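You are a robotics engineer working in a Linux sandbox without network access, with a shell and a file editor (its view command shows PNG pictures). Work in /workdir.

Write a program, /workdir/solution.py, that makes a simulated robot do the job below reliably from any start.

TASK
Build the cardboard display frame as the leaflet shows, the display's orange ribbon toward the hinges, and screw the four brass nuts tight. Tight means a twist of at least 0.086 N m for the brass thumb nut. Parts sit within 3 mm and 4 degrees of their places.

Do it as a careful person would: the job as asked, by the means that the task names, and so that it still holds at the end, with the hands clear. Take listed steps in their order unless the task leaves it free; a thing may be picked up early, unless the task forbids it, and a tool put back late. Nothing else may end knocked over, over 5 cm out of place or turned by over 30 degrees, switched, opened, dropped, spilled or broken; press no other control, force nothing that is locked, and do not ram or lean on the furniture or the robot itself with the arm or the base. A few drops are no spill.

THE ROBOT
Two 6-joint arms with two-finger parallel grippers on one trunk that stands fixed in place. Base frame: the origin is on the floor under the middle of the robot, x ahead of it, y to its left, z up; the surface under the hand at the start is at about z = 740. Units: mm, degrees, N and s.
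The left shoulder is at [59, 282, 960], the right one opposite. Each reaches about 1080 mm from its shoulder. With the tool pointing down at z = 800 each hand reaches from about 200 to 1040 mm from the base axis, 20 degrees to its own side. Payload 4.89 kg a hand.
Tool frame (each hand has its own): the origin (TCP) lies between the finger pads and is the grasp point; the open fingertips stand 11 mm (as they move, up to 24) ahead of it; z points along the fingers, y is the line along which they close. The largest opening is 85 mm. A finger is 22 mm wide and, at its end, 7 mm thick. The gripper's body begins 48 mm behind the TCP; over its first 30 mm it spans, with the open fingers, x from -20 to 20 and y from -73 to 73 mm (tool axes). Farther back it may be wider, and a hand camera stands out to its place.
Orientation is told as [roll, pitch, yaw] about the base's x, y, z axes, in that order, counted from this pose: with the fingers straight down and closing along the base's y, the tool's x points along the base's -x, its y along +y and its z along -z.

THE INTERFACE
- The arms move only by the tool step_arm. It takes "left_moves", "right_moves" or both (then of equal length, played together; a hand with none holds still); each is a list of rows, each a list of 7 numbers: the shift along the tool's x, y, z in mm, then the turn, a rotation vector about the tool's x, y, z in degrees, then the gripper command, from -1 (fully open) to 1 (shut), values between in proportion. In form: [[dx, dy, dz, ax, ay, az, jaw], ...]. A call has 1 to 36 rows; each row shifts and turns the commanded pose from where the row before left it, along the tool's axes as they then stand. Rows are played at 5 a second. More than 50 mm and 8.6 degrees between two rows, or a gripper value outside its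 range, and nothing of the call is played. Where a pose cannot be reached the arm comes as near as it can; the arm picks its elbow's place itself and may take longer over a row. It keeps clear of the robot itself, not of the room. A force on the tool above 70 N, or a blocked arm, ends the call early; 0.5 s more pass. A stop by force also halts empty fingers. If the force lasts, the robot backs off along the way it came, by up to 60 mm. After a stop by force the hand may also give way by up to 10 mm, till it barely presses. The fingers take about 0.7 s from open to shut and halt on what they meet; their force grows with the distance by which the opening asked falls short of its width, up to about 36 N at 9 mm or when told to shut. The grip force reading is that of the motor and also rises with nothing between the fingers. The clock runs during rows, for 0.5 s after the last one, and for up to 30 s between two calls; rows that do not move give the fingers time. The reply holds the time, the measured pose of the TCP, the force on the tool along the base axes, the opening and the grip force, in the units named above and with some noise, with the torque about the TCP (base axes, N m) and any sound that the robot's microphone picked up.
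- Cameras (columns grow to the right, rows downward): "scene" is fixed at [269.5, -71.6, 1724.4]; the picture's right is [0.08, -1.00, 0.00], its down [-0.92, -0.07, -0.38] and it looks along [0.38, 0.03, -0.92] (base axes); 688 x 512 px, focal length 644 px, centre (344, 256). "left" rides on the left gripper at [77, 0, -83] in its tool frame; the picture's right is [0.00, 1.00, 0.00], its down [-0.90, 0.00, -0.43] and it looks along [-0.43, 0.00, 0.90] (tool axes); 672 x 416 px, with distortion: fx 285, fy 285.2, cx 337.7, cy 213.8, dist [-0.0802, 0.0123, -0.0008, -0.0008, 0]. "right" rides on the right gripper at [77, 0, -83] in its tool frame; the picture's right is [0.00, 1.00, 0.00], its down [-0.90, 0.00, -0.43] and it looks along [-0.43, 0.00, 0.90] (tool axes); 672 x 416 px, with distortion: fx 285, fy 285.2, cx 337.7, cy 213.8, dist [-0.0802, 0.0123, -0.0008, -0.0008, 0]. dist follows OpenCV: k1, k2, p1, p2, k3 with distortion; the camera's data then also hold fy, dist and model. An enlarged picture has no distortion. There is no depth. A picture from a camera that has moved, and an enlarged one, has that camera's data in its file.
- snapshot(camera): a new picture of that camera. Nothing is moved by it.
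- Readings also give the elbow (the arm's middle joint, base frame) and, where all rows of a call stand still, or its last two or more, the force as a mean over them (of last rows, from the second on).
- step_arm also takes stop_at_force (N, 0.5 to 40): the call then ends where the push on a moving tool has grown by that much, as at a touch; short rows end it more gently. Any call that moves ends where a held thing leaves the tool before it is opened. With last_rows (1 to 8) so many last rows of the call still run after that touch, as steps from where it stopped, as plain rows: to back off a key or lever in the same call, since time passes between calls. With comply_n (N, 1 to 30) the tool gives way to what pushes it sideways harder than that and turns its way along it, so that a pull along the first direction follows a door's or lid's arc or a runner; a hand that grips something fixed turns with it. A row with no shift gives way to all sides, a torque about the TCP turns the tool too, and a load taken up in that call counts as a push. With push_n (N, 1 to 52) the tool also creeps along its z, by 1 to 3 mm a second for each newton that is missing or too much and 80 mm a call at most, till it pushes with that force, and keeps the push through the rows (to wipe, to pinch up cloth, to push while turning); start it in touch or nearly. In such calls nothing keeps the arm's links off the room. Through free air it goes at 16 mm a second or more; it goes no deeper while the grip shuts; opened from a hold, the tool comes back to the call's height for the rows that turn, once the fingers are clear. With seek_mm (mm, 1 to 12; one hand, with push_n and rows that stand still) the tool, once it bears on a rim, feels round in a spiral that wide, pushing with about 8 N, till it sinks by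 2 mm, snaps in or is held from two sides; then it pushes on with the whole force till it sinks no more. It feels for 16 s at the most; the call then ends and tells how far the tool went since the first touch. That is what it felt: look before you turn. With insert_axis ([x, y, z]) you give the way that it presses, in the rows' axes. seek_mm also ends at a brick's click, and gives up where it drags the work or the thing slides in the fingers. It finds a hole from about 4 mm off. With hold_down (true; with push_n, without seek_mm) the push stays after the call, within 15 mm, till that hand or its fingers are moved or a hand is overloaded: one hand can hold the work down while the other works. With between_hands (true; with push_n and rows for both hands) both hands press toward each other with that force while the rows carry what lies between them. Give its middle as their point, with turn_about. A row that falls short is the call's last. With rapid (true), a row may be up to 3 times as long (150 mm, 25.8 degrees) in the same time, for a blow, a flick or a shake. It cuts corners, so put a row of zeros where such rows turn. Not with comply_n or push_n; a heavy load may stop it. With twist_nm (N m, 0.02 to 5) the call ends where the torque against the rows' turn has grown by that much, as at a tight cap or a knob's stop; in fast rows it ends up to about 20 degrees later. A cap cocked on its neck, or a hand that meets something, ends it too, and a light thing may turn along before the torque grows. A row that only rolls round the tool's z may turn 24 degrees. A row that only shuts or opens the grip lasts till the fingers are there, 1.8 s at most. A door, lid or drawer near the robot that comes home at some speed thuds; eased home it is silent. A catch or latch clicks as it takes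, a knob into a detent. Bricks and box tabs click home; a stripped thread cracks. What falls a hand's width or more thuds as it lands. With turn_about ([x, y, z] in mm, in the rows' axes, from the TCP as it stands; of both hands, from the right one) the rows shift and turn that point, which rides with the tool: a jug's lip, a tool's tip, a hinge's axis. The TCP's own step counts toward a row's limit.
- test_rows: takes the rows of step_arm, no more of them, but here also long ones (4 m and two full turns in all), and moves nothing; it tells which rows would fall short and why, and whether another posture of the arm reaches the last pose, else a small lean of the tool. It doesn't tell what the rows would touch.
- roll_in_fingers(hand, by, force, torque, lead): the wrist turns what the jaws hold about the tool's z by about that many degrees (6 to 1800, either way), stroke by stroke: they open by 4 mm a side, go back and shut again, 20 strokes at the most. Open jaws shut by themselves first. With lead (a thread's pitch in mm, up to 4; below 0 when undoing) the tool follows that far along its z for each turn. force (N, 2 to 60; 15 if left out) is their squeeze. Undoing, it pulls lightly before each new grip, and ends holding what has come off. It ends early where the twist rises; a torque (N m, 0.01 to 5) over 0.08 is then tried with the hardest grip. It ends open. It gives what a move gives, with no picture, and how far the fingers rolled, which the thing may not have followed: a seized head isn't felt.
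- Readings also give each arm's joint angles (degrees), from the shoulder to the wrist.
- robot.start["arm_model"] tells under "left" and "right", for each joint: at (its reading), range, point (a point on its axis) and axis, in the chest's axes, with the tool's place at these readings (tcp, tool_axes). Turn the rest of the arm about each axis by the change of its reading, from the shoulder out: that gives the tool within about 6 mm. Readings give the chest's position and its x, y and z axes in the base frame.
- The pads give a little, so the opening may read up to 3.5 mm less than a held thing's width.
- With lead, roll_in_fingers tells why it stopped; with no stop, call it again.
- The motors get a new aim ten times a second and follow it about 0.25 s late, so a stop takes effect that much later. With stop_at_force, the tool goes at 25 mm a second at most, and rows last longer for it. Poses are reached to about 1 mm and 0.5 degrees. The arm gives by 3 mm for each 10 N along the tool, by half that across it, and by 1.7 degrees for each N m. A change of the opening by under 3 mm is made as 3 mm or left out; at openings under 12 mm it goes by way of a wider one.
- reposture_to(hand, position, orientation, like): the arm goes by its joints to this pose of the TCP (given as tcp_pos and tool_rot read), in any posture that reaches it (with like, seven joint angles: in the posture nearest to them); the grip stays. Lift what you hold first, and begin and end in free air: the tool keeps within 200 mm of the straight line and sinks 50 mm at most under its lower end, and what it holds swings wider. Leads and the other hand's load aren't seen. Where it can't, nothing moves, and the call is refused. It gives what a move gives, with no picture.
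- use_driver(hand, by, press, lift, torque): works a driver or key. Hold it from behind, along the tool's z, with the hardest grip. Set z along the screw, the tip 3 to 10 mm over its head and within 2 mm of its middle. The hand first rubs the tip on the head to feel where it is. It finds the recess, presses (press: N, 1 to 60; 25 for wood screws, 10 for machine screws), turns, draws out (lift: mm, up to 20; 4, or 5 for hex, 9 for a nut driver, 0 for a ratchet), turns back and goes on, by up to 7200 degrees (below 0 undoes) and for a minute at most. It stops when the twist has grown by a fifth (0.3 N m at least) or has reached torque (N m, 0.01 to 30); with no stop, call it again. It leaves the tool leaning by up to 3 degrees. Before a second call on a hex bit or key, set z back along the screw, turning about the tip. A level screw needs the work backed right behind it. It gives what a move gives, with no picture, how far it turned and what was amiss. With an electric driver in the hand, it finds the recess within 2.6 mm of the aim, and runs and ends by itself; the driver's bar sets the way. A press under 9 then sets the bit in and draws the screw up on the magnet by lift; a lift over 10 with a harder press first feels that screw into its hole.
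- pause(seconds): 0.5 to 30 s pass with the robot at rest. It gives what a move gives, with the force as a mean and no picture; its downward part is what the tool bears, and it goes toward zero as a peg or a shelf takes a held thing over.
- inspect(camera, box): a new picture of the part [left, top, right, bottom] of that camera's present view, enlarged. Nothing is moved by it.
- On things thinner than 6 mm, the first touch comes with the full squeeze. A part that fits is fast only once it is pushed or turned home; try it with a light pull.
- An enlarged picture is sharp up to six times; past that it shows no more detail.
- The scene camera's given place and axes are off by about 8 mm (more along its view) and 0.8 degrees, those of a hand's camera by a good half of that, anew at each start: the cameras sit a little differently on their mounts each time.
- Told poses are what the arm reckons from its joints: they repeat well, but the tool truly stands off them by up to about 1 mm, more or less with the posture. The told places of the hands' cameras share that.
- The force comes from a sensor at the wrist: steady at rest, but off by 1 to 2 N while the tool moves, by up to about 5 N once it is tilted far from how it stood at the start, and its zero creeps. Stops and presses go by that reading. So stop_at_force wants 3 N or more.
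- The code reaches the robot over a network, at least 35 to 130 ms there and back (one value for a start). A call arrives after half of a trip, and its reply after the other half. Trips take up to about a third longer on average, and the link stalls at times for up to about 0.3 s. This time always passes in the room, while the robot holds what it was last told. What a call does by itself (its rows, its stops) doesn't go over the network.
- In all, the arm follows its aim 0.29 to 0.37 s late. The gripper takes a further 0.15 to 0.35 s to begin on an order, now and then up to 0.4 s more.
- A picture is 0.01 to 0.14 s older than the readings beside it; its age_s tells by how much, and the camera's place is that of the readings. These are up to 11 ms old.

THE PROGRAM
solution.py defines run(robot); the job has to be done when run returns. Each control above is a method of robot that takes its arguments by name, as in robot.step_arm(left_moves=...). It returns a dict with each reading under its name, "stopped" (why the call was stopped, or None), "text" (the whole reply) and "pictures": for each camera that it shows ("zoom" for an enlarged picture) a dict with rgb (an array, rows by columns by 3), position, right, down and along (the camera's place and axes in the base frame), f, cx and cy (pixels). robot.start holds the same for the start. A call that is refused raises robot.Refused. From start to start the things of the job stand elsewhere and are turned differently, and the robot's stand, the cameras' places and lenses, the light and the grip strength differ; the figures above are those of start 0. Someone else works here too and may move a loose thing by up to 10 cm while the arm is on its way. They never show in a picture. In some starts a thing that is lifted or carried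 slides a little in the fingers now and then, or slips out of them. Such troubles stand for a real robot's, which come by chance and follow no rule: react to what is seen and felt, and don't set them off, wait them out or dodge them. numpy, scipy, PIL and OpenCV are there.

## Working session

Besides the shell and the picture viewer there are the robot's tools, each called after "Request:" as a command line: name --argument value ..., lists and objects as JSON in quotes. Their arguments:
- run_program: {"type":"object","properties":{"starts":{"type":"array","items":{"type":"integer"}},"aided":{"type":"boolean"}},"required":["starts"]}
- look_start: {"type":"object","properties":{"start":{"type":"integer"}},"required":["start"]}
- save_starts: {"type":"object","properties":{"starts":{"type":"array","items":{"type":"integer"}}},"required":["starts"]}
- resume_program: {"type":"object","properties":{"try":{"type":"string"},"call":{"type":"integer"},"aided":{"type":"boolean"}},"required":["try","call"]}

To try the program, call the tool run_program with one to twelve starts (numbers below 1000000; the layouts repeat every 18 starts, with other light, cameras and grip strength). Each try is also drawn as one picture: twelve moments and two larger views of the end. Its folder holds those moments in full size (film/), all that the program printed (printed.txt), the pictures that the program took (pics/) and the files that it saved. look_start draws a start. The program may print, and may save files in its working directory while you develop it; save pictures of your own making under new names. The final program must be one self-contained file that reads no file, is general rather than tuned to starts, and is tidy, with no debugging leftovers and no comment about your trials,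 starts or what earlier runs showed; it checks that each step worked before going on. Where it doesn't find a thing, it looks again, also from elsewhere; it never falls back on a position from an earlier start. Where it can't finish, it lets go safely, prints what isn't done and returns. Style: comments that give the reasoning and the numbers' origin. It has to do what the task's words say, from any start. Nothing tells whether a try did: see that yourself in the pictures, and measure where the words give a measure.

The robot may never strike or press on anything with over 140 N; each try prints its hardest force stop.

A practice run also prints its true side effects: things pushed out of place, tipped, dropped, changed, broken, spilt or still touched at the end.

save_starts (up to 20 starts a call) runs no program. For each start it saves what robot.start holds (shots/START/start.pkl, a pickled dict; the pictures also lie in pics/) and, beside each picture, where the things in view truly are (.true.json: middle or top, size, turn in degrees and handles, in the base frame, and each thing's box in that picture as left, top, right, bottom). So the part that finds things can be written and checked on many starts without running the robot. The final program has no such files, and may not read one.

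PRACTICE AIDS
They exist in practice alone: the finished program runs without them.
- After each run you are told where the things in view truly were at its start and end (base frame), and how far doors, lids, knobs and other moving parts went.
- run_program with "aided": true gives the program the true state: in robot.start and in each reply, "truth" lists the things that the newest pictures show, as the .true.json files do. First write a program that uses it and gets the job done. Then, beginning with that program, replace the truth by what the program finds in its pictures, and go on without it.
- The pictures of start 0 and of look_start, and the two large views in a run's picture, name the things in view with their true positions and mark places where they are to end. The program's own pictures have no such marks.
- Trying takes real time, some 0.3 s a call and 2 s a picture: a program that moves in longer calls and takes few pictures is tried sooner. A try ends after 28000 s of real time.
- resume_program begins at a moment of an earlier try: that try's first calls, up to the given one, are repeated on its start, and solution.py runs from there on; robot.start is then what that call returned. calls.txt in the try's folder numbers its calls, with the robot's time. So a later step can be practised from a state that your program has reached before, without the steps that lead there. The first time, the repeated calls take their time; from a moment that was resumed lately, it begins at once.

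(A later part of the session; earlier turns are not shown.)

Request:
run_program --starts '[700,701,703,704,705,707,709,711,712,714,716,717]'

```text
start 700: the program ran to its end; ended at 954 s after 793 calls; force stops 0; side effects: none; picture: runs/063_start700/film.png
truly, at the start (base frame, mm): oak back plate middle [629.0, 11.0, 756.0], turned -46.0 degrees; brown spacer sheet middle [429.0, 59.0, 754.0], turned -45.0 degrees; brown spacer sheet middle [755.0, -136.0, 754.0], turned -51.0 degrees; white frame sheet middle [670.0, -206.0, 754.0], turned -52.0 degrees; white frame sheet middle [509.0, 135.0, 754.0], turned -45.0 degrees; green bezel sheet middle [588.0, 211.0, 754.0], turned -46.0 degrees; display panel middle [764.0, 66.0, 747.0], turned -38.0 degrees; brass thumb nut middle [413.0, -28.0, 746.0], turned -114.0 degrees; brass thumb nut middle [489.0, -89.0, 746.0], turned -112.0 degrees; brass thumb nut middle [835.0, -58.0, 746.0], turned 152.0 degrees; brass thumb nut middle [519.0, 1.0, 746.0], turned -152.0 degrees; frame leaflet middle [804.0, 238.0, 873.0], turned -45.0 degrees; sheet rest middle [712.0, -171.0, 746.0], turned -50.0 degrees; peg strip middle [552.0, -78.0, 747.0], turned -45.0 degrees; mailer left inner wall middle [839.0, -308.0, 741.0], turned to 0.0 degrees (shut 90.0, open 0.0); sheet rest middle [509.0, 135.0, 746.0], turned -46.0 degrees
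truly, at the end (base frame, mm): oak back plate middle [630.0, 10.0, 756.0], turned -48.0 degrees; brown spacer sheet middle [625.0, 4.0, 749.0], turned -48.0 degrees; brown spacer sheet middle [625.0, 4.0, 752.0], turned -48.0 degrees; white frame sheet middle [625.0, 4.0, 759.0], turned -48.0 degrees; white frame sheet middle [625.0, 4.0, 756.0], turned -48.0 degrees; green bezel sheet middle [625.0, 4.0, 763.0], turned -48.0 degrees; display panel middle [625.0, 4.0, 754.0], turned -48.0 degrees; brass thumb nut middle [602.0, 76.0, 774.0], turned -117.0 degrees; brass thumb nut middle [647.0, -67.0, 774.0], turned 175.0 degrees; brass thumb nut middle [556.0, 34.0, 774.0], turned 54.0 degrees; brass thumb nut middle [693.0, -25.0, 774.0], turned 13.0 degrees; door middle [440.0, 864.0, 999.0], turned to 0.0 degrees (shut 0.0, open 100.0); sheet rest middle [509.0, 135.0, 746.0], turned -46.0 degrees
truly, parts that move: mailer left inner wall turns from 90 (shut) to 0 (open) degrees: 0 at the start, 0 to 0 on the way, 0 at the end; mailer left wall top turns from 90 (shut) to 0 (open) degrees: 0 at the start, 0 to 0 on the way, 0 at the end; mailer left front ear turns from 90 (shut) to 0 (open) degrees: -0 at the start, -0 to -0 on the way, -0 at the end; door turns from 0 (shut) to 100 (open) degrees: 0 at the start, 0 to 0 on the way, 0 at the end; mailer left lid wing turns from 90 (shut) to 0 (open) degrees: 0 at the start, 0 to 0 on the way, 0 at the end
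level 6 begun 4

start 701: the program ran to its end; ended at 799 s after 689 calls; force stops 0; side effects: none; picture: runs/063_start701/film.png
truly, at the start (base frame, mm): oak back plate middle [686.0, 42.0, 756.0], turned -44.0 degrees; brown spacer sheet middle [488.0, 120.0, 754.0], turned -44.0 degrees; brown spacer sheet middle [874.0, -31.0, 754.0], turned -44.0 degrees; white frame sheet middle [799.0, -111.0, 754.0], turned -45.0 degrees; white frame sheet middle [566.0, 198.0, 754.0], turned -44.0 degrees; green bezel sheet middle [643.0, 276.0, 754.0], turned -45.0 degrees; display panel middle [751.0, 128.0, 747.0], turned -38.0 degrees; brass thumb nut middle [823.0, 143.0, 746.0], turned -87.0 degrees; brass thumb nut middle [543.0, 10.0, 746.0], turned 136.0 degrees; brass thumb nut middle [576.0, -109.0, 746.0], turned 145.0 degrees; brass thumb nut middle [692.0, -113.0, 746.0], turned -139.0 degrees; sheet rest middle [566.0, 198.0, 746.0], turned -45.0 degrees; sheet rest middle [837.0, -71.0, 746.0], turned -43.0 degrees; mailer left inner wall middle [909.0, -238.0, 741.0], turned to 0.0 degrees (shut 90.0, open 0.0); peg strip middle [622.0, -7.0, 747.0], turned -45.0 degrees; mailer left front ear middle [904.0, -355.0, 741.0], turned to -0.0 degrees (shut 90.0, open 0.0)
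truly, at the end (base frame, mm): oak back plate middle [686.0, 41.0, 756.0], turned -47.0 degrees; brown spacer sheet middle [681.0, 36.0, 752.0], turned -47.0 degrees; brown spacer sheet middle [680.0, 36.0, 749.0], turned -47.0 degrees; white frame sheet middle [680.0, 36.0, 759.0], turned -47.0 degrees; white frame sheet middle [681.0, 36.0, 756.0], turned -47.0 degrees; green bezel sheet middle [680.0, 36.0, 763.0], turned -47.0 degrees; display panel middle [681.0, 36.0, 754.0], turned -48.0 degrees; brass thumb nut middle [749.0, 7.0, 774.0], turned 97.0 degrees; brass thumb nut middle [657.0, 107.0, 774.0], turned -3.0 degrees; brass thumb nut middle [704.0, -35.0, 774.0], turned 105.0 degrees; brass thumb nut middle [611.0, 65.0, 774.0], turned 43.0 degrees; sheet rest middle [566.0, 198.0, 746.0], turned -45.0 degrees
truly, parts that move: mailer left inner wall turns from 90 (shut) to 0 (open) degrees: 0 at the start, 0 to 0 on the way, 0 at the end; mailer left front ear turns from 90 (shut) to 0 (open) degrees: -0 at the start, -0 to -0 on the way, -0 at the end; mailer left wall top turns from 90 (shut) to 0 (open) degrees: 0 at the start, 0 to 0 on the way, 0 at the end
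level 6 begun 4

start 703: the program ran to its end; ended at 1085 s after 873 calls; force stops 0; side effects: none; picture: runs/063_start703/film.png
truly, at the start (base frame, mm): oak back plate middle [665.0, 36.0, 756.0], turned -28.0 degrees; brown spacer sheet middle [453.0, 85.0, 754.0], turned -43.0 degrees; brown spacer sheet middle [781.0, -123.0, 754.0], turned -39.0 degrees; white frame sheet middle [713.0, -210.0, 754.0], turned -40.0 degrees; white frame sheet middle [530.0, 163.0, 754.0], turned -44.0 degrees; green bezel sheet middle [608.0, 240.0, 754.0], turned -45.0 degrees; display panel middle [855.0, 46.0, 747.0], turned 139.0 degrees; brass thumb nut middle [735.0, 103.0, 746.0], turned 146.0 degrees; brass thumb nut middle [578.0, -82.0, 746.0], turned 42.0 degrees; brass thumb nut middle [521.0, -76.0, 746.0], turned -151.0 degrees; brass thumb nut middle [726.0, 165.0, 746.0], turned -103.0 degrees; sheet rest middle [747.0, -166.0, 746.0], turned -38.0 degrees; peg strip middle [587.0, -42.0, 747.0], turned -45.0 degrees; frame leaflet middle [885.0, 243.0, 873.0], turned -42.0 degrees; sheet rest middle [530.0, 163.0, 746.0], turned -45.0 degrees; mailer left inner wall middle [874.0, -273.0, 741.0], turned to 0.0 degrees (shut 90.0, open 0.0)
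truly, at the end (base frame, mm): oak back plate middle [662.0, 37.0, 756.0], turned -25.0 degrees; brown spacer sheet middle [658.0, 29.0, 752.0], turned -25.0 degrees; brown spacer sheet middle [658.0, 29.0, 749.0], turned -25.0 degrees; white frame sheet middle [658.0, 29.0, 759.0], turned -25.0 degrees; white frame sheet middle [658.0, 29.0, 756.0], turned -25.0 degrees; green bezel sheet middle [658.0, 29.0, 763.0], turned -25.0 degrees; display panel middle [658.0, 29.0, 754.0], turned -25.0 degrees; brass thumb nut middle [707.0, -28.0, 774.0], turned 6.0 degrees; brass thumb nut middle [610.0, 86.0, 774.0], turned -62.0 degrees; brass thumb nut middle [733.0, 29.0, 774.0], turned -49.0 degrees; brass thumb nut middle [584.0, 30.0, 774.0], turned -131.0 degrees; sheet rest middle [530.0, 163.0, 746.0], turned -45.0 degrees
truly, parts that move: mailer left inner wall turns from 90 (shut) to 0 (open) degrees: 0 at the start, 0 to 0 on the way, 0 at the end; mailer left front ear turns from 90 (shut) to 0 (open) degrees: -0 at the start, -0 to -0 on the way, -0 at the end; mailer left wall top turns from 90 (shut) to 0 (open) degrees: 0 at the start, 0 to 0 on the way, 0 at the end; mailer left outer wall turns from 90 (shut) to 0 (open) degrees: -0 at the start, -0 to -0 on the way, -0 at the end
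level 6 begun 4

start 704: the program ran to its end; ended at 1209 s after 971 calls; force stops 0; side effects: none; picture: runs/063_start704/film.png
truly, at the start (base frame, mm): oak back plate middle [665.0, -120.0, 756.0], turned -43.0 degrees; brown spacer sheet middle [461.0, -44.0, 754.0], turned -47.0 degrees; brown spacer sheet middle [849.0, -206.0, 754.0], turned -41.0 degrees; white frame sheet middle [778.0, -291.0, 754.0], turned -42.0 degrees; white frame sheet middle [544.0, 28.0, 754.0], turned -48.0 degrees; green bezel sheet middle [627.0, 101.0, 754.0], turned -48.0 degrees; display panel middle [749.0, -6.0, 747.0], turned -19.0 degrees; brass thumb nut middle [634.0, -223.0, 754.0], turned 126.0 degrees; brass thumb nut middle [636.0, -323.0, 746.0], turned -16.0 degrees; brass thumb nut middle [651.0, -287.0, 746.0], turned -31.0 degrees; brass thumb nut middle [491.0, -187.0, 746.0], turned -136.0 degrees; sheet rest middle [544.0, 28.0, 746.0], turned -49.0 degrees; mailer left inner wall middle [874.0, -414.0, 741.0], turned to 0.0 degrees (shut 90.0, open 0.0); sheet rest middle [814.0, -248.0, 746.0], turned -40.0 degrees; mailer left front ear middle [869.0, -532.0, 741.0], turned to -0.0 degrees (shut 90.0, open 0.0); mailer left wall top middle [898.0, -439.0, 741.0], turned to 0.0 degrees (shut 90.0, open 0.0)
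truly, at the end (base frame, mm): oak back plate middle [671.0, -133.0, 756.0], turned -20.0 degrees; brown spacer sheet middle [668.0, -141.0, 752.0], turned -20.0 degrees; brown spacer sheet middle [669.0, -141.0, 749.0], turned -20.0 degrees; white frame sheet middle [668.0, -141.0, 756.0], turned -20.0 degrees; white frame sheet middle [669.0, -141.0, 759.0], turned -20.0 degrees; green bezel sheet middle [669.0, -141.0, 763.0], turned -20.0 degrees; display panel middle [668.0, -141.0, 754.0], turned -20.0 degrees; brass thumb nut middle [743.0, -135.0, 774.0], turned -132.0 degrees; brass thumb nut middle [721.0, -193.0, 774.0], turned 0.0 degrees; brass thumb nut middle [594.0, -146.0, 774.0], turned 8.0 degrees; brass thumb nut middle [616.0, -88.0, 774.0], turned 101.0 degrees; door middle [475.0, 758.0, 999.0], turned to 0.0 degrees (shut 0.0, open 100.0); peg strip middle [575.0, -185.0, 747.0], turned -40.0 degrees
truly, parts that move: mailer left inner wall turns from 90 (shut) to 0 (open) degrees: 0 at the start, 0 to 0 on the way, 0 at the end; mailer left front ear turns from 90 (shut) to 0 (open) degrees: -0 at the start, -0 to -0 on the way, -0 at the end; mailer left wall top turns from 90 (shut) to 0 (open) degrees: 0 at the start, 0 to 0 on the way, 0 at the end; door turns from 0 (shut) to 100 (open) degrees: 0 at the start, 0 to 0 on the way, 0 at the end
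level 6 begun 4

start 705: the program ran to its end; ended at 1096 s after 855 calls; force stops 0; side effects: none; picture: runs/063_start705/film.png
truly, at the start (base frame, mm): oak back plate middle [721.0, 32.0, 756.0], turned -43.0 degrees; brown spacer sheet middle [523.0, 85.0, 754.0], turned -44.0 degrees; brown spacer sheet middle [902.0, -60.0, 754.0], turned -46.0 degrees; white frame sheet middle [824.0, -138.0, 754.0], turned -47.0 degrees; white frame sheet middle [601.0, 163.0, 754.0], turned -44.0 degrees; green bezel sheet middle [679.0, 240.0, 754.0], turned -45.0 degrees; display panel middle [797.0, 112.0, 747.0], turned -43.0 degrees; brass thumb nut middle [624.0, -90.0, 746.0], turned -107.0 degrees; brass thumb nut middle [921.0, 59.0, 746.0], turned -93.0 degrees; brass thumb nut middle [697.0, -148.0, 746.0], turned 146.0 degrees; brass thumb nut middle [678.0, -188.0, 746.0], turned -58.0 degrees; sheet rest middle [601.0, 163.0, 746.0], turned -45.0 degrees; peg strip middle [658.0, -42.0, 747.0], turned -45.0 degrees; sheet rest middle [863.0, -99.0, 746.0], turned -45.0 degrees; frame leaflet middle [1000.0, 178.0, 873.0], turned -48.0 degrees; mailer left inner wall middle [945.0, -273.0, 741.0], turned to 0.0 degrees (shut 90.0, open 0.0)
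truly, at the end (base frame, mm): oak back plate middle [719.0, 32.0, 756.0], turned -46.0 degrees; brown spacer sheet middle [714.0, 27.0, 749.0], turned -46.0 degrees; brown spacer sheet middle [713.0, 26.0, 752.0], turned -46.0 degrees; white frame sheet middle [714.0, 27.0, 756.0], turned -46.0 degrees; white frame sheet middle [714.0, 27.0, 759.0], turned -46.0 degrees; green bezel sheet middle [714.0, 27.0, 763.0], turned -46.0 degrees; display panel middle [713.0, 26.0, 754.0], turned -46.0 degrees; brass thumb nut middle [739.0, -44.0, 774.0], turned -120.0 degrees; brass thumb nut middle [783.0, -1.0, 774.0], turned -21.0 degrees; brass thumb nut middle [689.0, 97.0, 774.0], turned 6.0 degrees; brass thumb nut middle [644.0, 54.0, 774.0], turned 102.0 degrees; sheet rest middle [601.0, 163.0, 746.0], turned -45.0 degrees
truly, parts that move: mailer left inner wall turns from 90 (shut) to 0 (open) degrees: 0 at the start, 0 to 0 on the way, 0 at the end; mailer left front ear turns from 90 (shut) to 0 (open) degrees: -0 at the start, -0 to -0 on the way, -0 at the end; mailer left wall top turns from 90 (shut) to 0 (open) degrees: 0 at the start, 0 to 0 on the way, 0 at the end
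level 6 begun 4

start 707: the program ran to its end; ended at 1048 s after 841 calls; force stops 0; side effects: none; picture: runs/063_start707/film.png
truly, at the start (base frame, mm): oak back plate middle [661.0, 52.0, 756.0], turned -45.0 degrees; brown spacer sheet middle [453.0, 85.0, 754.0], turned -44.0 degrees; brown spacer sheet middle [831.0, -60.0, 754.0], turned -46.0 degrees; white frame sheet middle [753.0, -138.0, 754.0], turned -47.0 degrees; white frame sheet middle [530.0, 163.0, 754.0], turned -44.0 degrees; green bezel sheet middle [608.0, 240.0, 754.0], turned -45.0 degrees; display panel middle [753.0, 109.0, 747.0], turned -36.0 degrees; brass thumb nut middle [369.0, 75.0, 746.0], turned -40.0 degrees; brass thumb nut middle [663.0, -208.0, 746.0], turned -57.0 degrees; brass thumb nut middle [633.0, -114.0, 748.0], turned -98.0 degrees; brass thumb nut middle [914.0, -43.0, 746.0], turned -109.0 degrees; peg strip middle [587.0, -42.0, 747.0], turned -45.0 degrees; frame leaflet middle [889.0, 249.0, 873.0], turned -43.0 degrees; sheet rest middle [792.0, -99.0, 746.0], turned -45.0 degrees; sheet rest middle [530.0, 163.0, 746.0], turned -45.0 degrees; mailer left inner wall middle [874.0, -273.0, 741.0], turned to 0.0 degrees (shut 90.0, open 0.0)
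truly, at the end (base frame, mm): oak back plate middle [663.0, 49.0, 756.0], turned -47.0 degrees; brown spacer sheet middle [658.0, 44.0, 752.0], turned -47.0 degrees; brown spacer sheet middle [657.0, 44.0, 749.0], turned -47.0 degrees; white frame sheet middle [657.0, 44.0, 756.0], turned -46.0 degrees; white frame sheet middle [657.0, 44.0, 759.0], turned -46.0 degrees; green bezel sheet middle [657.0, 44.0, 763.0], turned -46.0 degrees; display panel middle [657.0, 44.0, 754.0], turned -47.0 degrees; brass thumb nut middle [588.0, 72.0, 774.0], turned -52.0 degrees; brass thumb nut middle [633.0, 115.0, 774.0], turned -179.0 degrees; brass thumb nut middle [681.0, -27.0, 774.0], turned 135.0 degrees; brass thumb nut middle [727.0, 16.0, 774.0], turned 90.0 degrees; sheet rest middle [530.0, 163.0, 746.0], turned -45.0 degrees
truly, parts that move: mailer left inner wall turns from 90 (shut) to 0 (open) degrees: 0 at the start, 0 to 0 on the way, 0 at the end; mailer left wall top turns from 90 (shut) to 0 (open) degrees: 0 at the start, 0 to 0 on the way, 0 at the end; mailer left front ear turns from 90 (shut) to 0 (open) degrees: -0 at the start, -0 to -0 on the way, -0 at the end; mailer left lid wing turns from 90 (shut) to 0 (open) degrees: 0 at the start, 0 to 0 on the way, 0 at the end
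level 6 begun 4

start 709: the program ran to its end; ended at 1009 s after 812 calls; force stops 0; side effects: none; picture: runs/063_start709/film.png
truly, at the start (base frame, mm): oak back plate middle [730.0, 33.0, 756.0], turned -37.0 degrees; brown spacer sheet middle [516.0, 92.0, 754.0], turned -44.0 degrees; brown spacer sheet middle [930.0, -32.0, 754.0], turned -48.0 degrees; white frame sheet middle [849.0, -107.0, 754.0], turned -49.0 degrees; white frame sheet middle [595.0, 169.0, 754.0], turned -44.0 degrees; green bezel sheet middle [673.0, 246.0, 754.0], turned -45.0 degrees; display panel middle [811.0, 139.0, 747.0], turned -37.0 degrees; brass thumb nut middle [654.0, -118.0, 746.0], turned -140.0 degrees; brass thumb nut middle [711.0, -154.0, 746.0], turned -45.0 degrees; brass thumb nut middle [547.0, -44.0, 746.0], turned -76.0 degrees; brass thumb nut middle [581.0, -72.0, 746.0], turned 152.0 degrees; sheet rest middle [595.0, 169.0, 746.0], turned -45.0 degrees; peg strip middle [658.0, -42.0, 747.0], turned -45.0 degrees; frame leaflet middle [910.0, 258.0, 873.0], turned -44.0 degrees; sheet rest middle [889.0, -69.0, 746.0], turned -47.0 degrees
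truly, at the end (base frame, mm): oak back plate middle [729.0, 32.0, 756.0], turned -38.0 degrees; brown spacer sheet middle [724.0, 26.0, 752.0], turned -39.0 degrees; brown spacer sheet middle [724.0, 26.0, 749.0], turned -39.0 degrees; white frame sheet middle [724.0, 26.0, 756.0], turned -39.0 degrees; white frame sheet middle [723.0, 26.0, 759.0], turned -39.0 degrees; green bezel sheet middle [724.0, 26.0, 763.0], turned -39.0 degrees; display panel middle [724.0, 26.0, 754.0], turned -39.0 degrees; brass thumb nut middle [797.0, 8.0, 774.0], turned 48.0 degrees; brass thumb nut middle [758.0, -40.0, 774.0], turned 156.0 degrees; brass thumb nut middle [690.0, 93.0, 774.0], turned 116.0 degrees; brass thumb nut middle [651.0, 44.0, 774.0], turned -63.0 degrees; sheet rest middle [595.0, 169.0, 746.0], turned -45.0 degrees
truly, parts that move: mailer left inner wall turns from 90 (shut) to 0 (open) degrees: 0 at the start, 0 to 0 on the way, 0 at the end; mailer left wall top turns from 90 (shut) to 0 (open) degrees: 0 at the start, 0 to 0 on the way, 0 at the end
level 6 begun 4

start 711: the program ran to its end; ended at 1012 s after 809 calls; force stops 0; side effects: none; picture: runs/063_start711/film.png
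truly, at the start (base frame, mm): oak back plate middle [693.0, 137.0, 756.0], turned -36.0 degrees; brown spacer sheet middle [457.0, 163.0, 754.0], turned -44.0 degrees; brown spacer sheet middle [854.0, 38.0, 754.0], turned -44.0 degrees; white frame sheet middle [780.0, -43.0, 754.0], turned -45.0 degrees; white frame sheet middle [535.0, 241.0, 754.0], turned -44.0 degrees; green bezel sheet middle [692.0, 305.0, 753.0], turned -42.0 degrees; display panel middle [773.0, 224.0, 747.0], turned -39.0 degrees; brass thumb nut middle [663.0, -36.0, 746.0], turned 137.0 degrees; brass thumb nut middle [695.0, -81.0, 746.0], turned 115.0 degrees; brass thumb nut middle [613.0, -28.0, 746.0], turned -48.0 degrees; brass thumb nut middle [545.0, 30.0, 746.0], turned 164.0 degrees; sheet rest middle [535.0, 241.0, 746.0], turned -45.0 degrees; peg strip middle [622.0, 64.0, 747.0], turned -45.0 degrees; frame leaflet middle [963.0, 307.0, 873.0], turned -54.0 degrees; sheet rest middle [817.0, -3.0, 746.0], turned -43.0 degrees
truly, at the end (base frame, mm): oak back plate middle [694.0, 136.0, 756.0], turned -38.0 degrees; brown spacer sheet middle [689.0, 129.0, 749.0], turned -38.0 degrees; brown spacer sheet middle [689.0, 129.0, 752.0], turned -38.0 degrees; white frame sheet middle [689.0, 130.0, 756.0], turned -38.0 degrees; white frame sheet middle [689.0, 130.0, 759.0], turned -38.0 degrees; green bezel sheet middle [689.0, 130.0, 763.0], turned -38.0 degrees; display panel middle [689.0, 130.0, 754.0], turned -38.0 degrees; brass thumb nut middle [654.0, 196.0, 774.0], turned 79.0 degrees; brass thumb nut middle [762.0, 112.0, 774.0], turned 177.0 degrees; brass thumb nut middle [616.0, 147.0, 774.0], turned -99.0 degrees; brass thumb nut middle [724.0, 63.0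, 774.0], turned 81.0 degrees; sheet rest middle [536.0, 241.0, 746.0], turned -45.0 degrees
truly, parts that move: mailer left inner wall turns from 90 (shut) to 0 (open) degrees: 0 at the start, 0 to 0 on the way, 0 at the end; mailer left wall top turns from 90 (shut) to 0 (open) degrees: 0 at the start, 0 to 0 on the way, 0 at the end
level 6 begun 4

start 712: the program ran to its end; ended at 1540 s after 1329 calls; force stops 0; side effects: none; picture: runs/063_start712/film.png
truly, at the start (base frame, mm): oak back plate middle [730.0, 30.0, 756.0], turned -45.0 degrees; brown spacer sheet middle [539.0, 88.0, 754.0], turned -44.0 degrees; brown spacer sheet middle [890.0, -83.0, 754.0], turned -52.0 degrees; white frame sheet middle [804.0, -152.0, 754.0], turned -53.0 degrees; white frame sheet middle [617.0, 166.0, 754.0], turned -44.0 degrees; green bezel sheet middle [746.0, 186.0, 754.0], turned 145.0 degrees; display panel middle [806.0, 106.0, 747.0], turned -42.0 degrees; brass thumb nut middle [910.0, 45.0, 746.0], turned -15.0 degrees; brass thumb nut middle [564.0, -30.0, 746.0], turned -43.0 degrees; brass thumb nut middle [617.0, -108.0, 746.0], turned 40.0 degrees; brass thumb nut middle [601.0, -64.0, 746.0], turned 83.0 degrees; sheet rest middle [617.0, 166.0, 746.0], turned -45.0 degrees; peg strip middle [658.0, -42.0, 747.0], turned -45.0 degrees; sheet rest middle [847.0, -118.0, 746.0], turned -51.0 degrees; mailer left inner wall middle [945.0, -273.0, 741.0], turned to 0.0 degrees (shut 90.0, open 0.0); mailer left front ear middle [939.0, -390.0, 741.0], turned to -0.0 degrees (shut 90.0, open 0.0)
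truly, at the end (base frame, mm): oak back plate middle [731.0, 30.0, 756.0], turned -46.0 degrees; brown spacer sheet middle [725.0, 25.0, 752.0], turned -46.0 degrees; brown spacer sheet middle [725.0, 25.0, 749.0], turned -46.0 degrees; white frame sheet middle [726.0, 25.0, 759.0], turned -46.0 degrees; white frame sheet middle [725.0, 25.0, 756.0], turned -46.0 degrees; green bezel sheet middle [726.0, 25.0, 763.0], turned 134.0 degrees; display panel middle [725.0, 25.0, 754.0], turned -47.0 degrees; brass thumb nut middle [795.0, -3.0, 774.0], turned 5.0 degrees; brass thumb nut middle [750.0, -46.0, 774.0], turned -92.0 degrees; brass thumb nut middle [660.0, 14.0, 748.0], turned 137.0 degrees; brass thumb nut middle [700.0, 95.0, 774.0], turned -56.0 degrees; sheet rest middle [615.0, 163.0, 746.0], turned -45.0 degrees
truly, parts that move: mailer left inner wall turns from 90 (shut) to 0 (open) degrees: 0 at the start, 0 to 0 on the way, 0 at the end; mailer left front ear turns from 90 (shut) to 0 (open) degrees: -0 at the start, -0 to -0 on the way, -0 at the end; mailer left wall top turns from 90 (shut) to 0 (open) degrees: 0 at the start, 0 to 0 on the way, 0 at the end
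level 6 begun 3

start 714: the program ran to its end; ended at 852 s after 707 calls; force stops 0; side effects: none; picture: runs/063_start714/film.png
truly, at the start (base frame, mm): oak back plate middle [656.0, 16.0, 756.0], turned -43.0 degrees; brown spacer sheet middle [474.0, 84.0, 754.0], turned -43.0 degrees; brown spacer sheet middle [873.0, 0.0, 754.0], turned -41.0 degrees; white frame sheet middle [803.0, -85.0, 754.0], turned -42.0 degrees; white frame sheet middle [551.0, 162.0, 754.0], turned -44.0 degrees; green bezel sheet middle [668.0, 215.0, 753.0], turned -36.0 degrees; display panel middle [735.0, 140.0, 747.0], turned -41.0 degrees; brass thumb nut middle [683.0, -210.0, 746.0], turned -168.0 degrees; brass thumb nut middle [764.0, -193.0, 746.0], turned 86.0 degrees; brass thumb nut middle [522.0, -117.0, 746.0], turned -45.0 degrees; brass thumb nut middle [661.0, -138.0, 746.0], turned 111.0 degrees; mailer left inner wall middle [874.0, -273.0, 741.0], turned to 0.0 degrees (shut 90.0, open 0.0); sheet rest middle [551.0, 162.0, 746.0], turned -45.0 degrees; mailer left front ear middle [869.0, -390.0, 741.0], turned to -0.0 degrees (shut 90.0, open 0.0); mailer left wall top middle [898.0, -297.0, 741.0], turned to 0.0 degrees (shut 90.0, open 0.0); peg strip middle [587.0, -42.0, 747.0], turned -45.0 degrees
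truly, at the end (base frame, mm): oak back plate middle [658.0, 15.0, 756.0], turned -44.0 degrees; brown spacer sheet middle [653.0, 8.0, 749.0], turned -44.0 degrees; brown spacer sheet middle [653.0, 9.0, 752.0], turned -44.0 degrees; white frame sheet middle [653.0, 9.0, 759.0], turned -44.0 degrees; white frame sheet middle [653.0, 9.0, 756.0], turned -44.0 degrees; green bezel sheet middle [653.0, 9.0, 763.0], turned -44.0 degrees; display panel middle [653.0, 8.0, 754.0], turned -44.0 degrees; brass thumb nut middle [582.0, 34.0, 774.0], turned 74.0 degrees; brass thumb nut middle [625.0, 78.0, 774.0], turned 42.0 degrees; brass thumb nut middle [680.0, -61.0, 774.0], turned 142.0 degrees; brass thumb nut middle [723.0, -16.0, 774.0], turned -26.0 degrees; sheet rest middle [551.0, 161.0, 746.0], turned -45.0 degrees
truly, parts that move: mailer left inner wall turns from 90 (shut) to 0 (open) degrees: 0 at the start, 0 to 0 on the way, 0 at the end; mailer left front ear turns from 90 (shut) to 0 (open) degrees: -0 at the start, -0 to -0 on the way, -0 at the end; mailer left wall top turns from 90 (shut) to 0 (open) degrees: 0 at the start, 0 to 0 on the way, 0 at the end; mailer left outer wall turns from 90 (shut) to 0 (open) degrees: -0 at the start, -0 to -0 on the way, -0 at the end
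level 6 begun 4

start 716: the program ran to its end; ended at 1614 s after 1438 calls; force stops 0; side effects: none; picture: runs/063_start716/film.png
truly, at the start (base frame, mm): oak back plate middle [655.0, -30.0, 756.0], turned -51.0 degrees; brown spacer sheet middle [435.0, 7.0, 754.0], turned -44.0 degrees; brown spacer sheet middle [821.0, -137.0, 754.0], turned -49.0 degrees; white frame sheet middle [739.0, -210.0, 754.0], turned -50.0 degrees; white frame sheet middle [513.0, 84.0, 754.0], turned -44.0 degrees; green bezel sheet middle [592.0, 161.0, 754.0], turned -45.0 degrees; display panel middle [737.0, 56.0, 747.0], turned 114.0 degrees; brass thumb nut middle [616.0, -148.0, 754.0], turned -151.0 degrees; brass thumb nut middle [843.0, -58.0, 746.0], turned -10.0 degrees; brass thumb nut middle [527.0, -182.0, 746.0], turned -36.0 degrees; brass thumb nut middle [614.0, -220.0, 746.0], turned -128.0 degrees; sheet rest middle [513.0, 84.0, 746.0], turned -45.0 degrees; peg strip middle [587.0, -113.0, 747.0], turned -45.0 degrees; frame leaflet middle [955.0, 109.0, 873.0], turned -52.0 degrees; sheet rest middle [780.0, -173.0, 746.0], turned -48.0 degrees; mailer left inner wall middle [874.0, -344.0, 741.0], turned to 0.0 degrees (shut 90.0, open 0.0)
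truly, at the end (base frame, mm): oak back plate middle [656.0, -30.0, 756.0], turned -52.0 degrees; brown spacer sheet middle [650.0, -35.0, 749.0], turned -52.0 degrees; brown spacer sheet middle [650.0, -35.0, 752.0], turned -52.0 degrees; white frame sheet middle [650.0, -35.0, 756.0], turned -52.0 degrees; white frame sheet middle [650.0, -35.0, 759.0], turned -52.0 degrees; green bezel sheet middle [650.0, -34.0, 763.0], turned -52.0 degrees; display panel middle [650.0, -35.0, 754.0], turned -52.0 degrees; brass thumb nut middle [632.0, 38.0, 774.0], turned 9.0 degrees; brass thumb nut middle [667.0, -107.0, 774.0], turned -3.0 degrees; brass thumb nut middle [583.0, 0.0, 774.0], turned 154.0 degrees; brass thumb nut middle [616.0, -77.0, 746.0], turned -67.0 degrees; door middle [475.0, 829.0, 999.0], turned to 0.0 degrees (shut 0.0, open 100.0)
truly, parts that move: mailer left inner wall turns from 90 (shut) to 0 (open) degrees: 0 at the start, 0 to 0 on the way, 0 at the end; door turns from 0 (shut) to 100 (open) degrees: 0 at the start, 0 to 0 on the way, 0 at the end; mailer left front ear turns from 90 (shut) to 0 (open) degrees: -0 at the start, -0 to -0 on the way, -0 at the end; mailer left wall top turns from 90 (shut) to 0 (open) degrees: 0 at the start, 0 to 0 on the way, 0 at the end
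level 6 begun 3

start 717: the program ran to its end; ended at 951 s after 782 calls; force stops 0; side effects: none; picture: runs/063_start717/film.png
truly, at the start (base frame, mm): oak back plate middle [745.0, 35.0, 756.0], turned -47.0 degrees; brown spacer sheet middle [519.0, 87.0, 754.0], turned -49.0 degrees; brown spacer sheet middle [890.0, -85.0, 754.0], turned -42.0 degrees; white frame sheet middle [817.0, -168.0, 754.0], turned -43.0 degrees; white frame sheet middle [605.0, 156.0, 754.0], turned -50.0 degrees; green bezel sheet middle [802.0, 180.0, 753.0], turned 135.0 degrees; display panel middle [880.0, 85.0, 747.0], turned 138.0 degrees; brass thumb nut middle [756.0, -205.0, 746.0], turned -118.0 degrees; brass thumb nut middle [568.0, -83.0, 746.0], turned 72.0 degrees; brass thumb nut middle [637.0, -110.0, 746.0], turned -112.0 degrees; brass thumb nut middle [652.0, -88.0, 746.0], turned -174.0 degrees; peg strip middle [659.0, -37.0, 747.0], turned -43.0 degrees; sheet rest middle [853.0, -126.0, 746.0], turned -41.0 degrees; sheet rest middle [605.0, 156.0, 746.0], turned -51.0 degrees; mailer left inner wall middle [945.0, -273.0, 741.0], turned to 0.0 degrees (shut 90.0, open 0.0); frame leaflet middle [959.0, 267.0, 873.0], turned -46.0 degrees
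truly, at the end (base frame, mm): oak back plate middle [750.0, 30.0, 756.0], turned -48.0 degrees; brown spacer sheet middle [744.0, 25.0, 752.0], turned -48.0 degrees; brown spacer sheet middle [744.0, 25.0, 749.0], turned -48.0 degrees; white frame sheet middle [743.0, 25.0, 756.0], turned -48.0 degrees; white frame sheet middle [743.0, 25.0, 759.0], turned -48.0 degrees; green bezel sheet middle [743.0, 25.0, 763.0], turned 132.0 degrees; display panel middle [744.0, 25.0, 754.0], turned -48.0 degrees; brass thumb nut middle [721.0, 96.0, 774.0], turned 116.0 degrees; brass thumb nut middle [766.0, -46.0, 774.0], turned -44.0 degrees; brass thumb nut middle [812.0, -5.0, 774.0], turned -176.0 degrees; brass thumb nut middle [675.0, 55.0, 774.0], turned -55.0 degrees; sheet rest middle [604.0, 156.0, 746.0], turned -51.0 degrees
truly, parts that move: mailer left inner wall turns from 90 (shut) to 0 (open) degrees: 0 at the start, 0 to 0 on the way, 0 at the end; mailer left wall top turns from 90 (shut) to 0 (open) degrees: 0 at the start, 0 to 0 on the way, 0 at the end
level 6 begun 4
```

```bash
cd /workdir; ls; ls runs | tail -15; wc -l src/*; tail -40 runs/063_start712/log.txt
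```

```text
dev
log.txt
pics
runs
shots
solution.py
src
src_old
start0
view
061_start1030
061_start1031
062_start1027
063_start700
063_start701
063_start703
063_start704
063_start705
063_start707
063_start709
063_start711
063_start712
063_start714
063_start716
063_start717
   119 src/a_head.py
   535 src/b_vision.py
   290 src/c_arm.py
   236 src/d_bench.py
   333 src/e_layers.py
   435 src/f_nuts.py
  1948 total
1401/587 overview plate [724.26  24.43 752.96] yaw -46.08 tilt 0.19
1401/587 spots [[737.0, 47.0], [662.0, 16.0], [756.0, 28.0], [1094.0, 236.0], [1140.0, 80.0]]
1423/599 overview plate None
1423/599 spots [[737.0, 47.0], [662.0, 16.0], [756.0, 28.0], [1094.0, 236.0], [1140.0, 80.0]]
1423/599 overview plate [724.54  25.94 750.13] yaw -45.94 tilt 0.14
1423/599 spots [[737.0, 47.0], [740.0, 46.0], [662.0, 16.0], [756.0, 28.0], [659.0, 17.0], [760.0, 26.0], [1094.0, 236.0], [1140.0, 80.0]]
1423/599 overview plate [725.18  25.77 750.11] yaw -46.16 tilt 0.13
1423/599 spots [[737.0, 47.0], [740.0, 46.0], [662.0, 16.0], [756.0, 28.0], [659.0, 17.0], [760.0, 26.0], [659.0, 17.0], [1094.0, 236.0], [1140.0, 80.0]]
1446/611 overview plate None
1446/611 spots [[737.0, 47.0], [740.0, 46.0], [741.0, 51.0], [662.0, 16.0], [756.0, 28.0], [659.0, 17.0], [760.0, 26.0], [659.0, 17.0], [661.0, 13.0], [1094.0, 236.0], [1140.0, 80.0]]
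1446/611 overview plate [724.8   22.39 749.36] yaw -46.06 tilt 0.25
1446/611 spots [[737.0, 47.0], [740.0, 46.0], [741.0, 51.0], [739.0, 49.0], [662.0, 16.0], [756.0, 28.0], [659.0, 17.0], [760.0, 26.0], [659.0, 17.0], [661.0, 13.0], [662.0, 16.0], [759.0, 28.0], [1094.0, 236.0], [1140.0, 80.0]]
1446/611 overview plate [726.29  22.86 747.19] yaw -46.43 tilt 0.18
1446/611 spots [[737.0, 47.0], [740.0, 46.0], [741.0, 51.0], [739.0, 49.0], [733.0, 49.0], [662.0, 16.0], [756.0, 28.0], [659.0, 17.0], [760.0, 26.0], [659.0, 17.0], [661.0, 13.0], [662.0, 16.0], [759.0, 28.0], [661.0, 13.0], [752.0, 30.0], [1094.0, 236.0], [1140.0, 80.0]]
1459/612    outline shares [np.float64(0.89), np.float64(0.89)]
1459/614    joint [725.56  24.22 746.62] yaw -46.23 tilt 0.00 share 0.59
1459/614 plate left [725.56  24.22 746.62] yaw -46.23 tilt 0.00 share 0.59
1468/618    crossing [700.6  94.1 776.7] miss 0.2
1468/618 nut left [700.36  94.75 775.96] yaw 0.02 tilt 1.90 share 0.93 [700.6  94.1 776.7]
1470/619    nut on stud 3 [-0.47 -0.25 28.91] yaw 46.24 tilt 1.59 share 0.99 off expected [ 0.04  0.18 -0.44]
1474/628 overview plate [724.19  24.45 753.03] yaw -46.07 tilt 0.19
1474/628 spots [[661.0, 16.0], [756.0, 28.0], [737.0, 47.0], [1094.0, 236.0], [1140.0, 80.0]]
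1495/640 overview plate None
1495/640 spots [[661.0, 16.0], [756.0, 28.0], [737.0, 47.0], [1094.0, 236.0], [1140.0, 80.0]]
1495/640 overview plate [724.34  25.95 749.7 ] yaw -45.91 tilt 0.14
1495/640 spots [[661.0, 16.0], [756.0, 28.0], [737.0, 47.0], [659.0, 17.0], [759.0, 26.0], [740.0, 46.0], [1094.0, 236.0], [1140.0, 80.0]]
1495/640 overview plate [725.09  25.98 749.77] yaw -46.16 tilt 0.15
1495/640 spots [[661.0, 16.0], [756.0, 28.0], [737.0, 47.0], [659.0, 17.0], [759.0, 26.0], [740.0, 46.0], [658.0, 17.0], [1094.0, 236.0], [1140.0, 80.0]]
1518/652 overview plate None
1518/652 spots [[661.0, 16.0], [756.0, 28.0], [737.0, 47.0], [659.0, 17.0], [759.0, 26.0], [740.0, 46.0], [658.0, 17.0], [660.0, 12.0], [740.0, 52.0], [1094.0, 236.0], [1140.0, 80.0]]
1518/652 overview plate [724.65  22.43 749.46] yaw -46.13 tilt 0.27
1518/652 spots [[661.0, 16.0], [756.0, 28.0], [737.0, 47.0], [659.0, 17.0], [759.0, 26.0], [740.0, 46.0], [658.0, 17.0], [660.0, 12.0], [740.0, 52.0], [661.0, 15.0], [740.0, 49.0], [759.0, 28.0], [1094.0, 236.0], [1140.0, 80.0]]
1518/652 overview plate [726.13  22.74 747.7 ] yaw -46.43 tilt 0.18
1518/652 spots [[1140.0, 138.0], [661.0, 16.0], [756.0, 28.0], [737.0, 47.0], [659.0, 17.0], [759.0, 26.0], [740.0, 46.0], [658.0, 17.0], [660.0, 12.0], [740.0, 52.0], [661.0, 15.0], [740.0, 49.0], [759.0, 28.0], [661.0, 13.0], [752.0, 30.0], [733.0, 50.0], [1094.0, 236.0], [1140.0, 80.0]]
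1531/653    outline shares [np.float64(0.78), np.float64(0.78)]
1531/655    joint [725.67  24.19 746.89] yaw -46.26 tilt 0.00 share 0.60
1531/655 plate left [725.67  24.19 746.89] yaw -46.26 tilt 0.00 share 0.60
1531/655 PRINT Noticed: the left hand cannot get a view of [1140.  138.  752.].
1531/655 TROUBLE in next_nut
1540/655 PRINT level 6 begun 3
```

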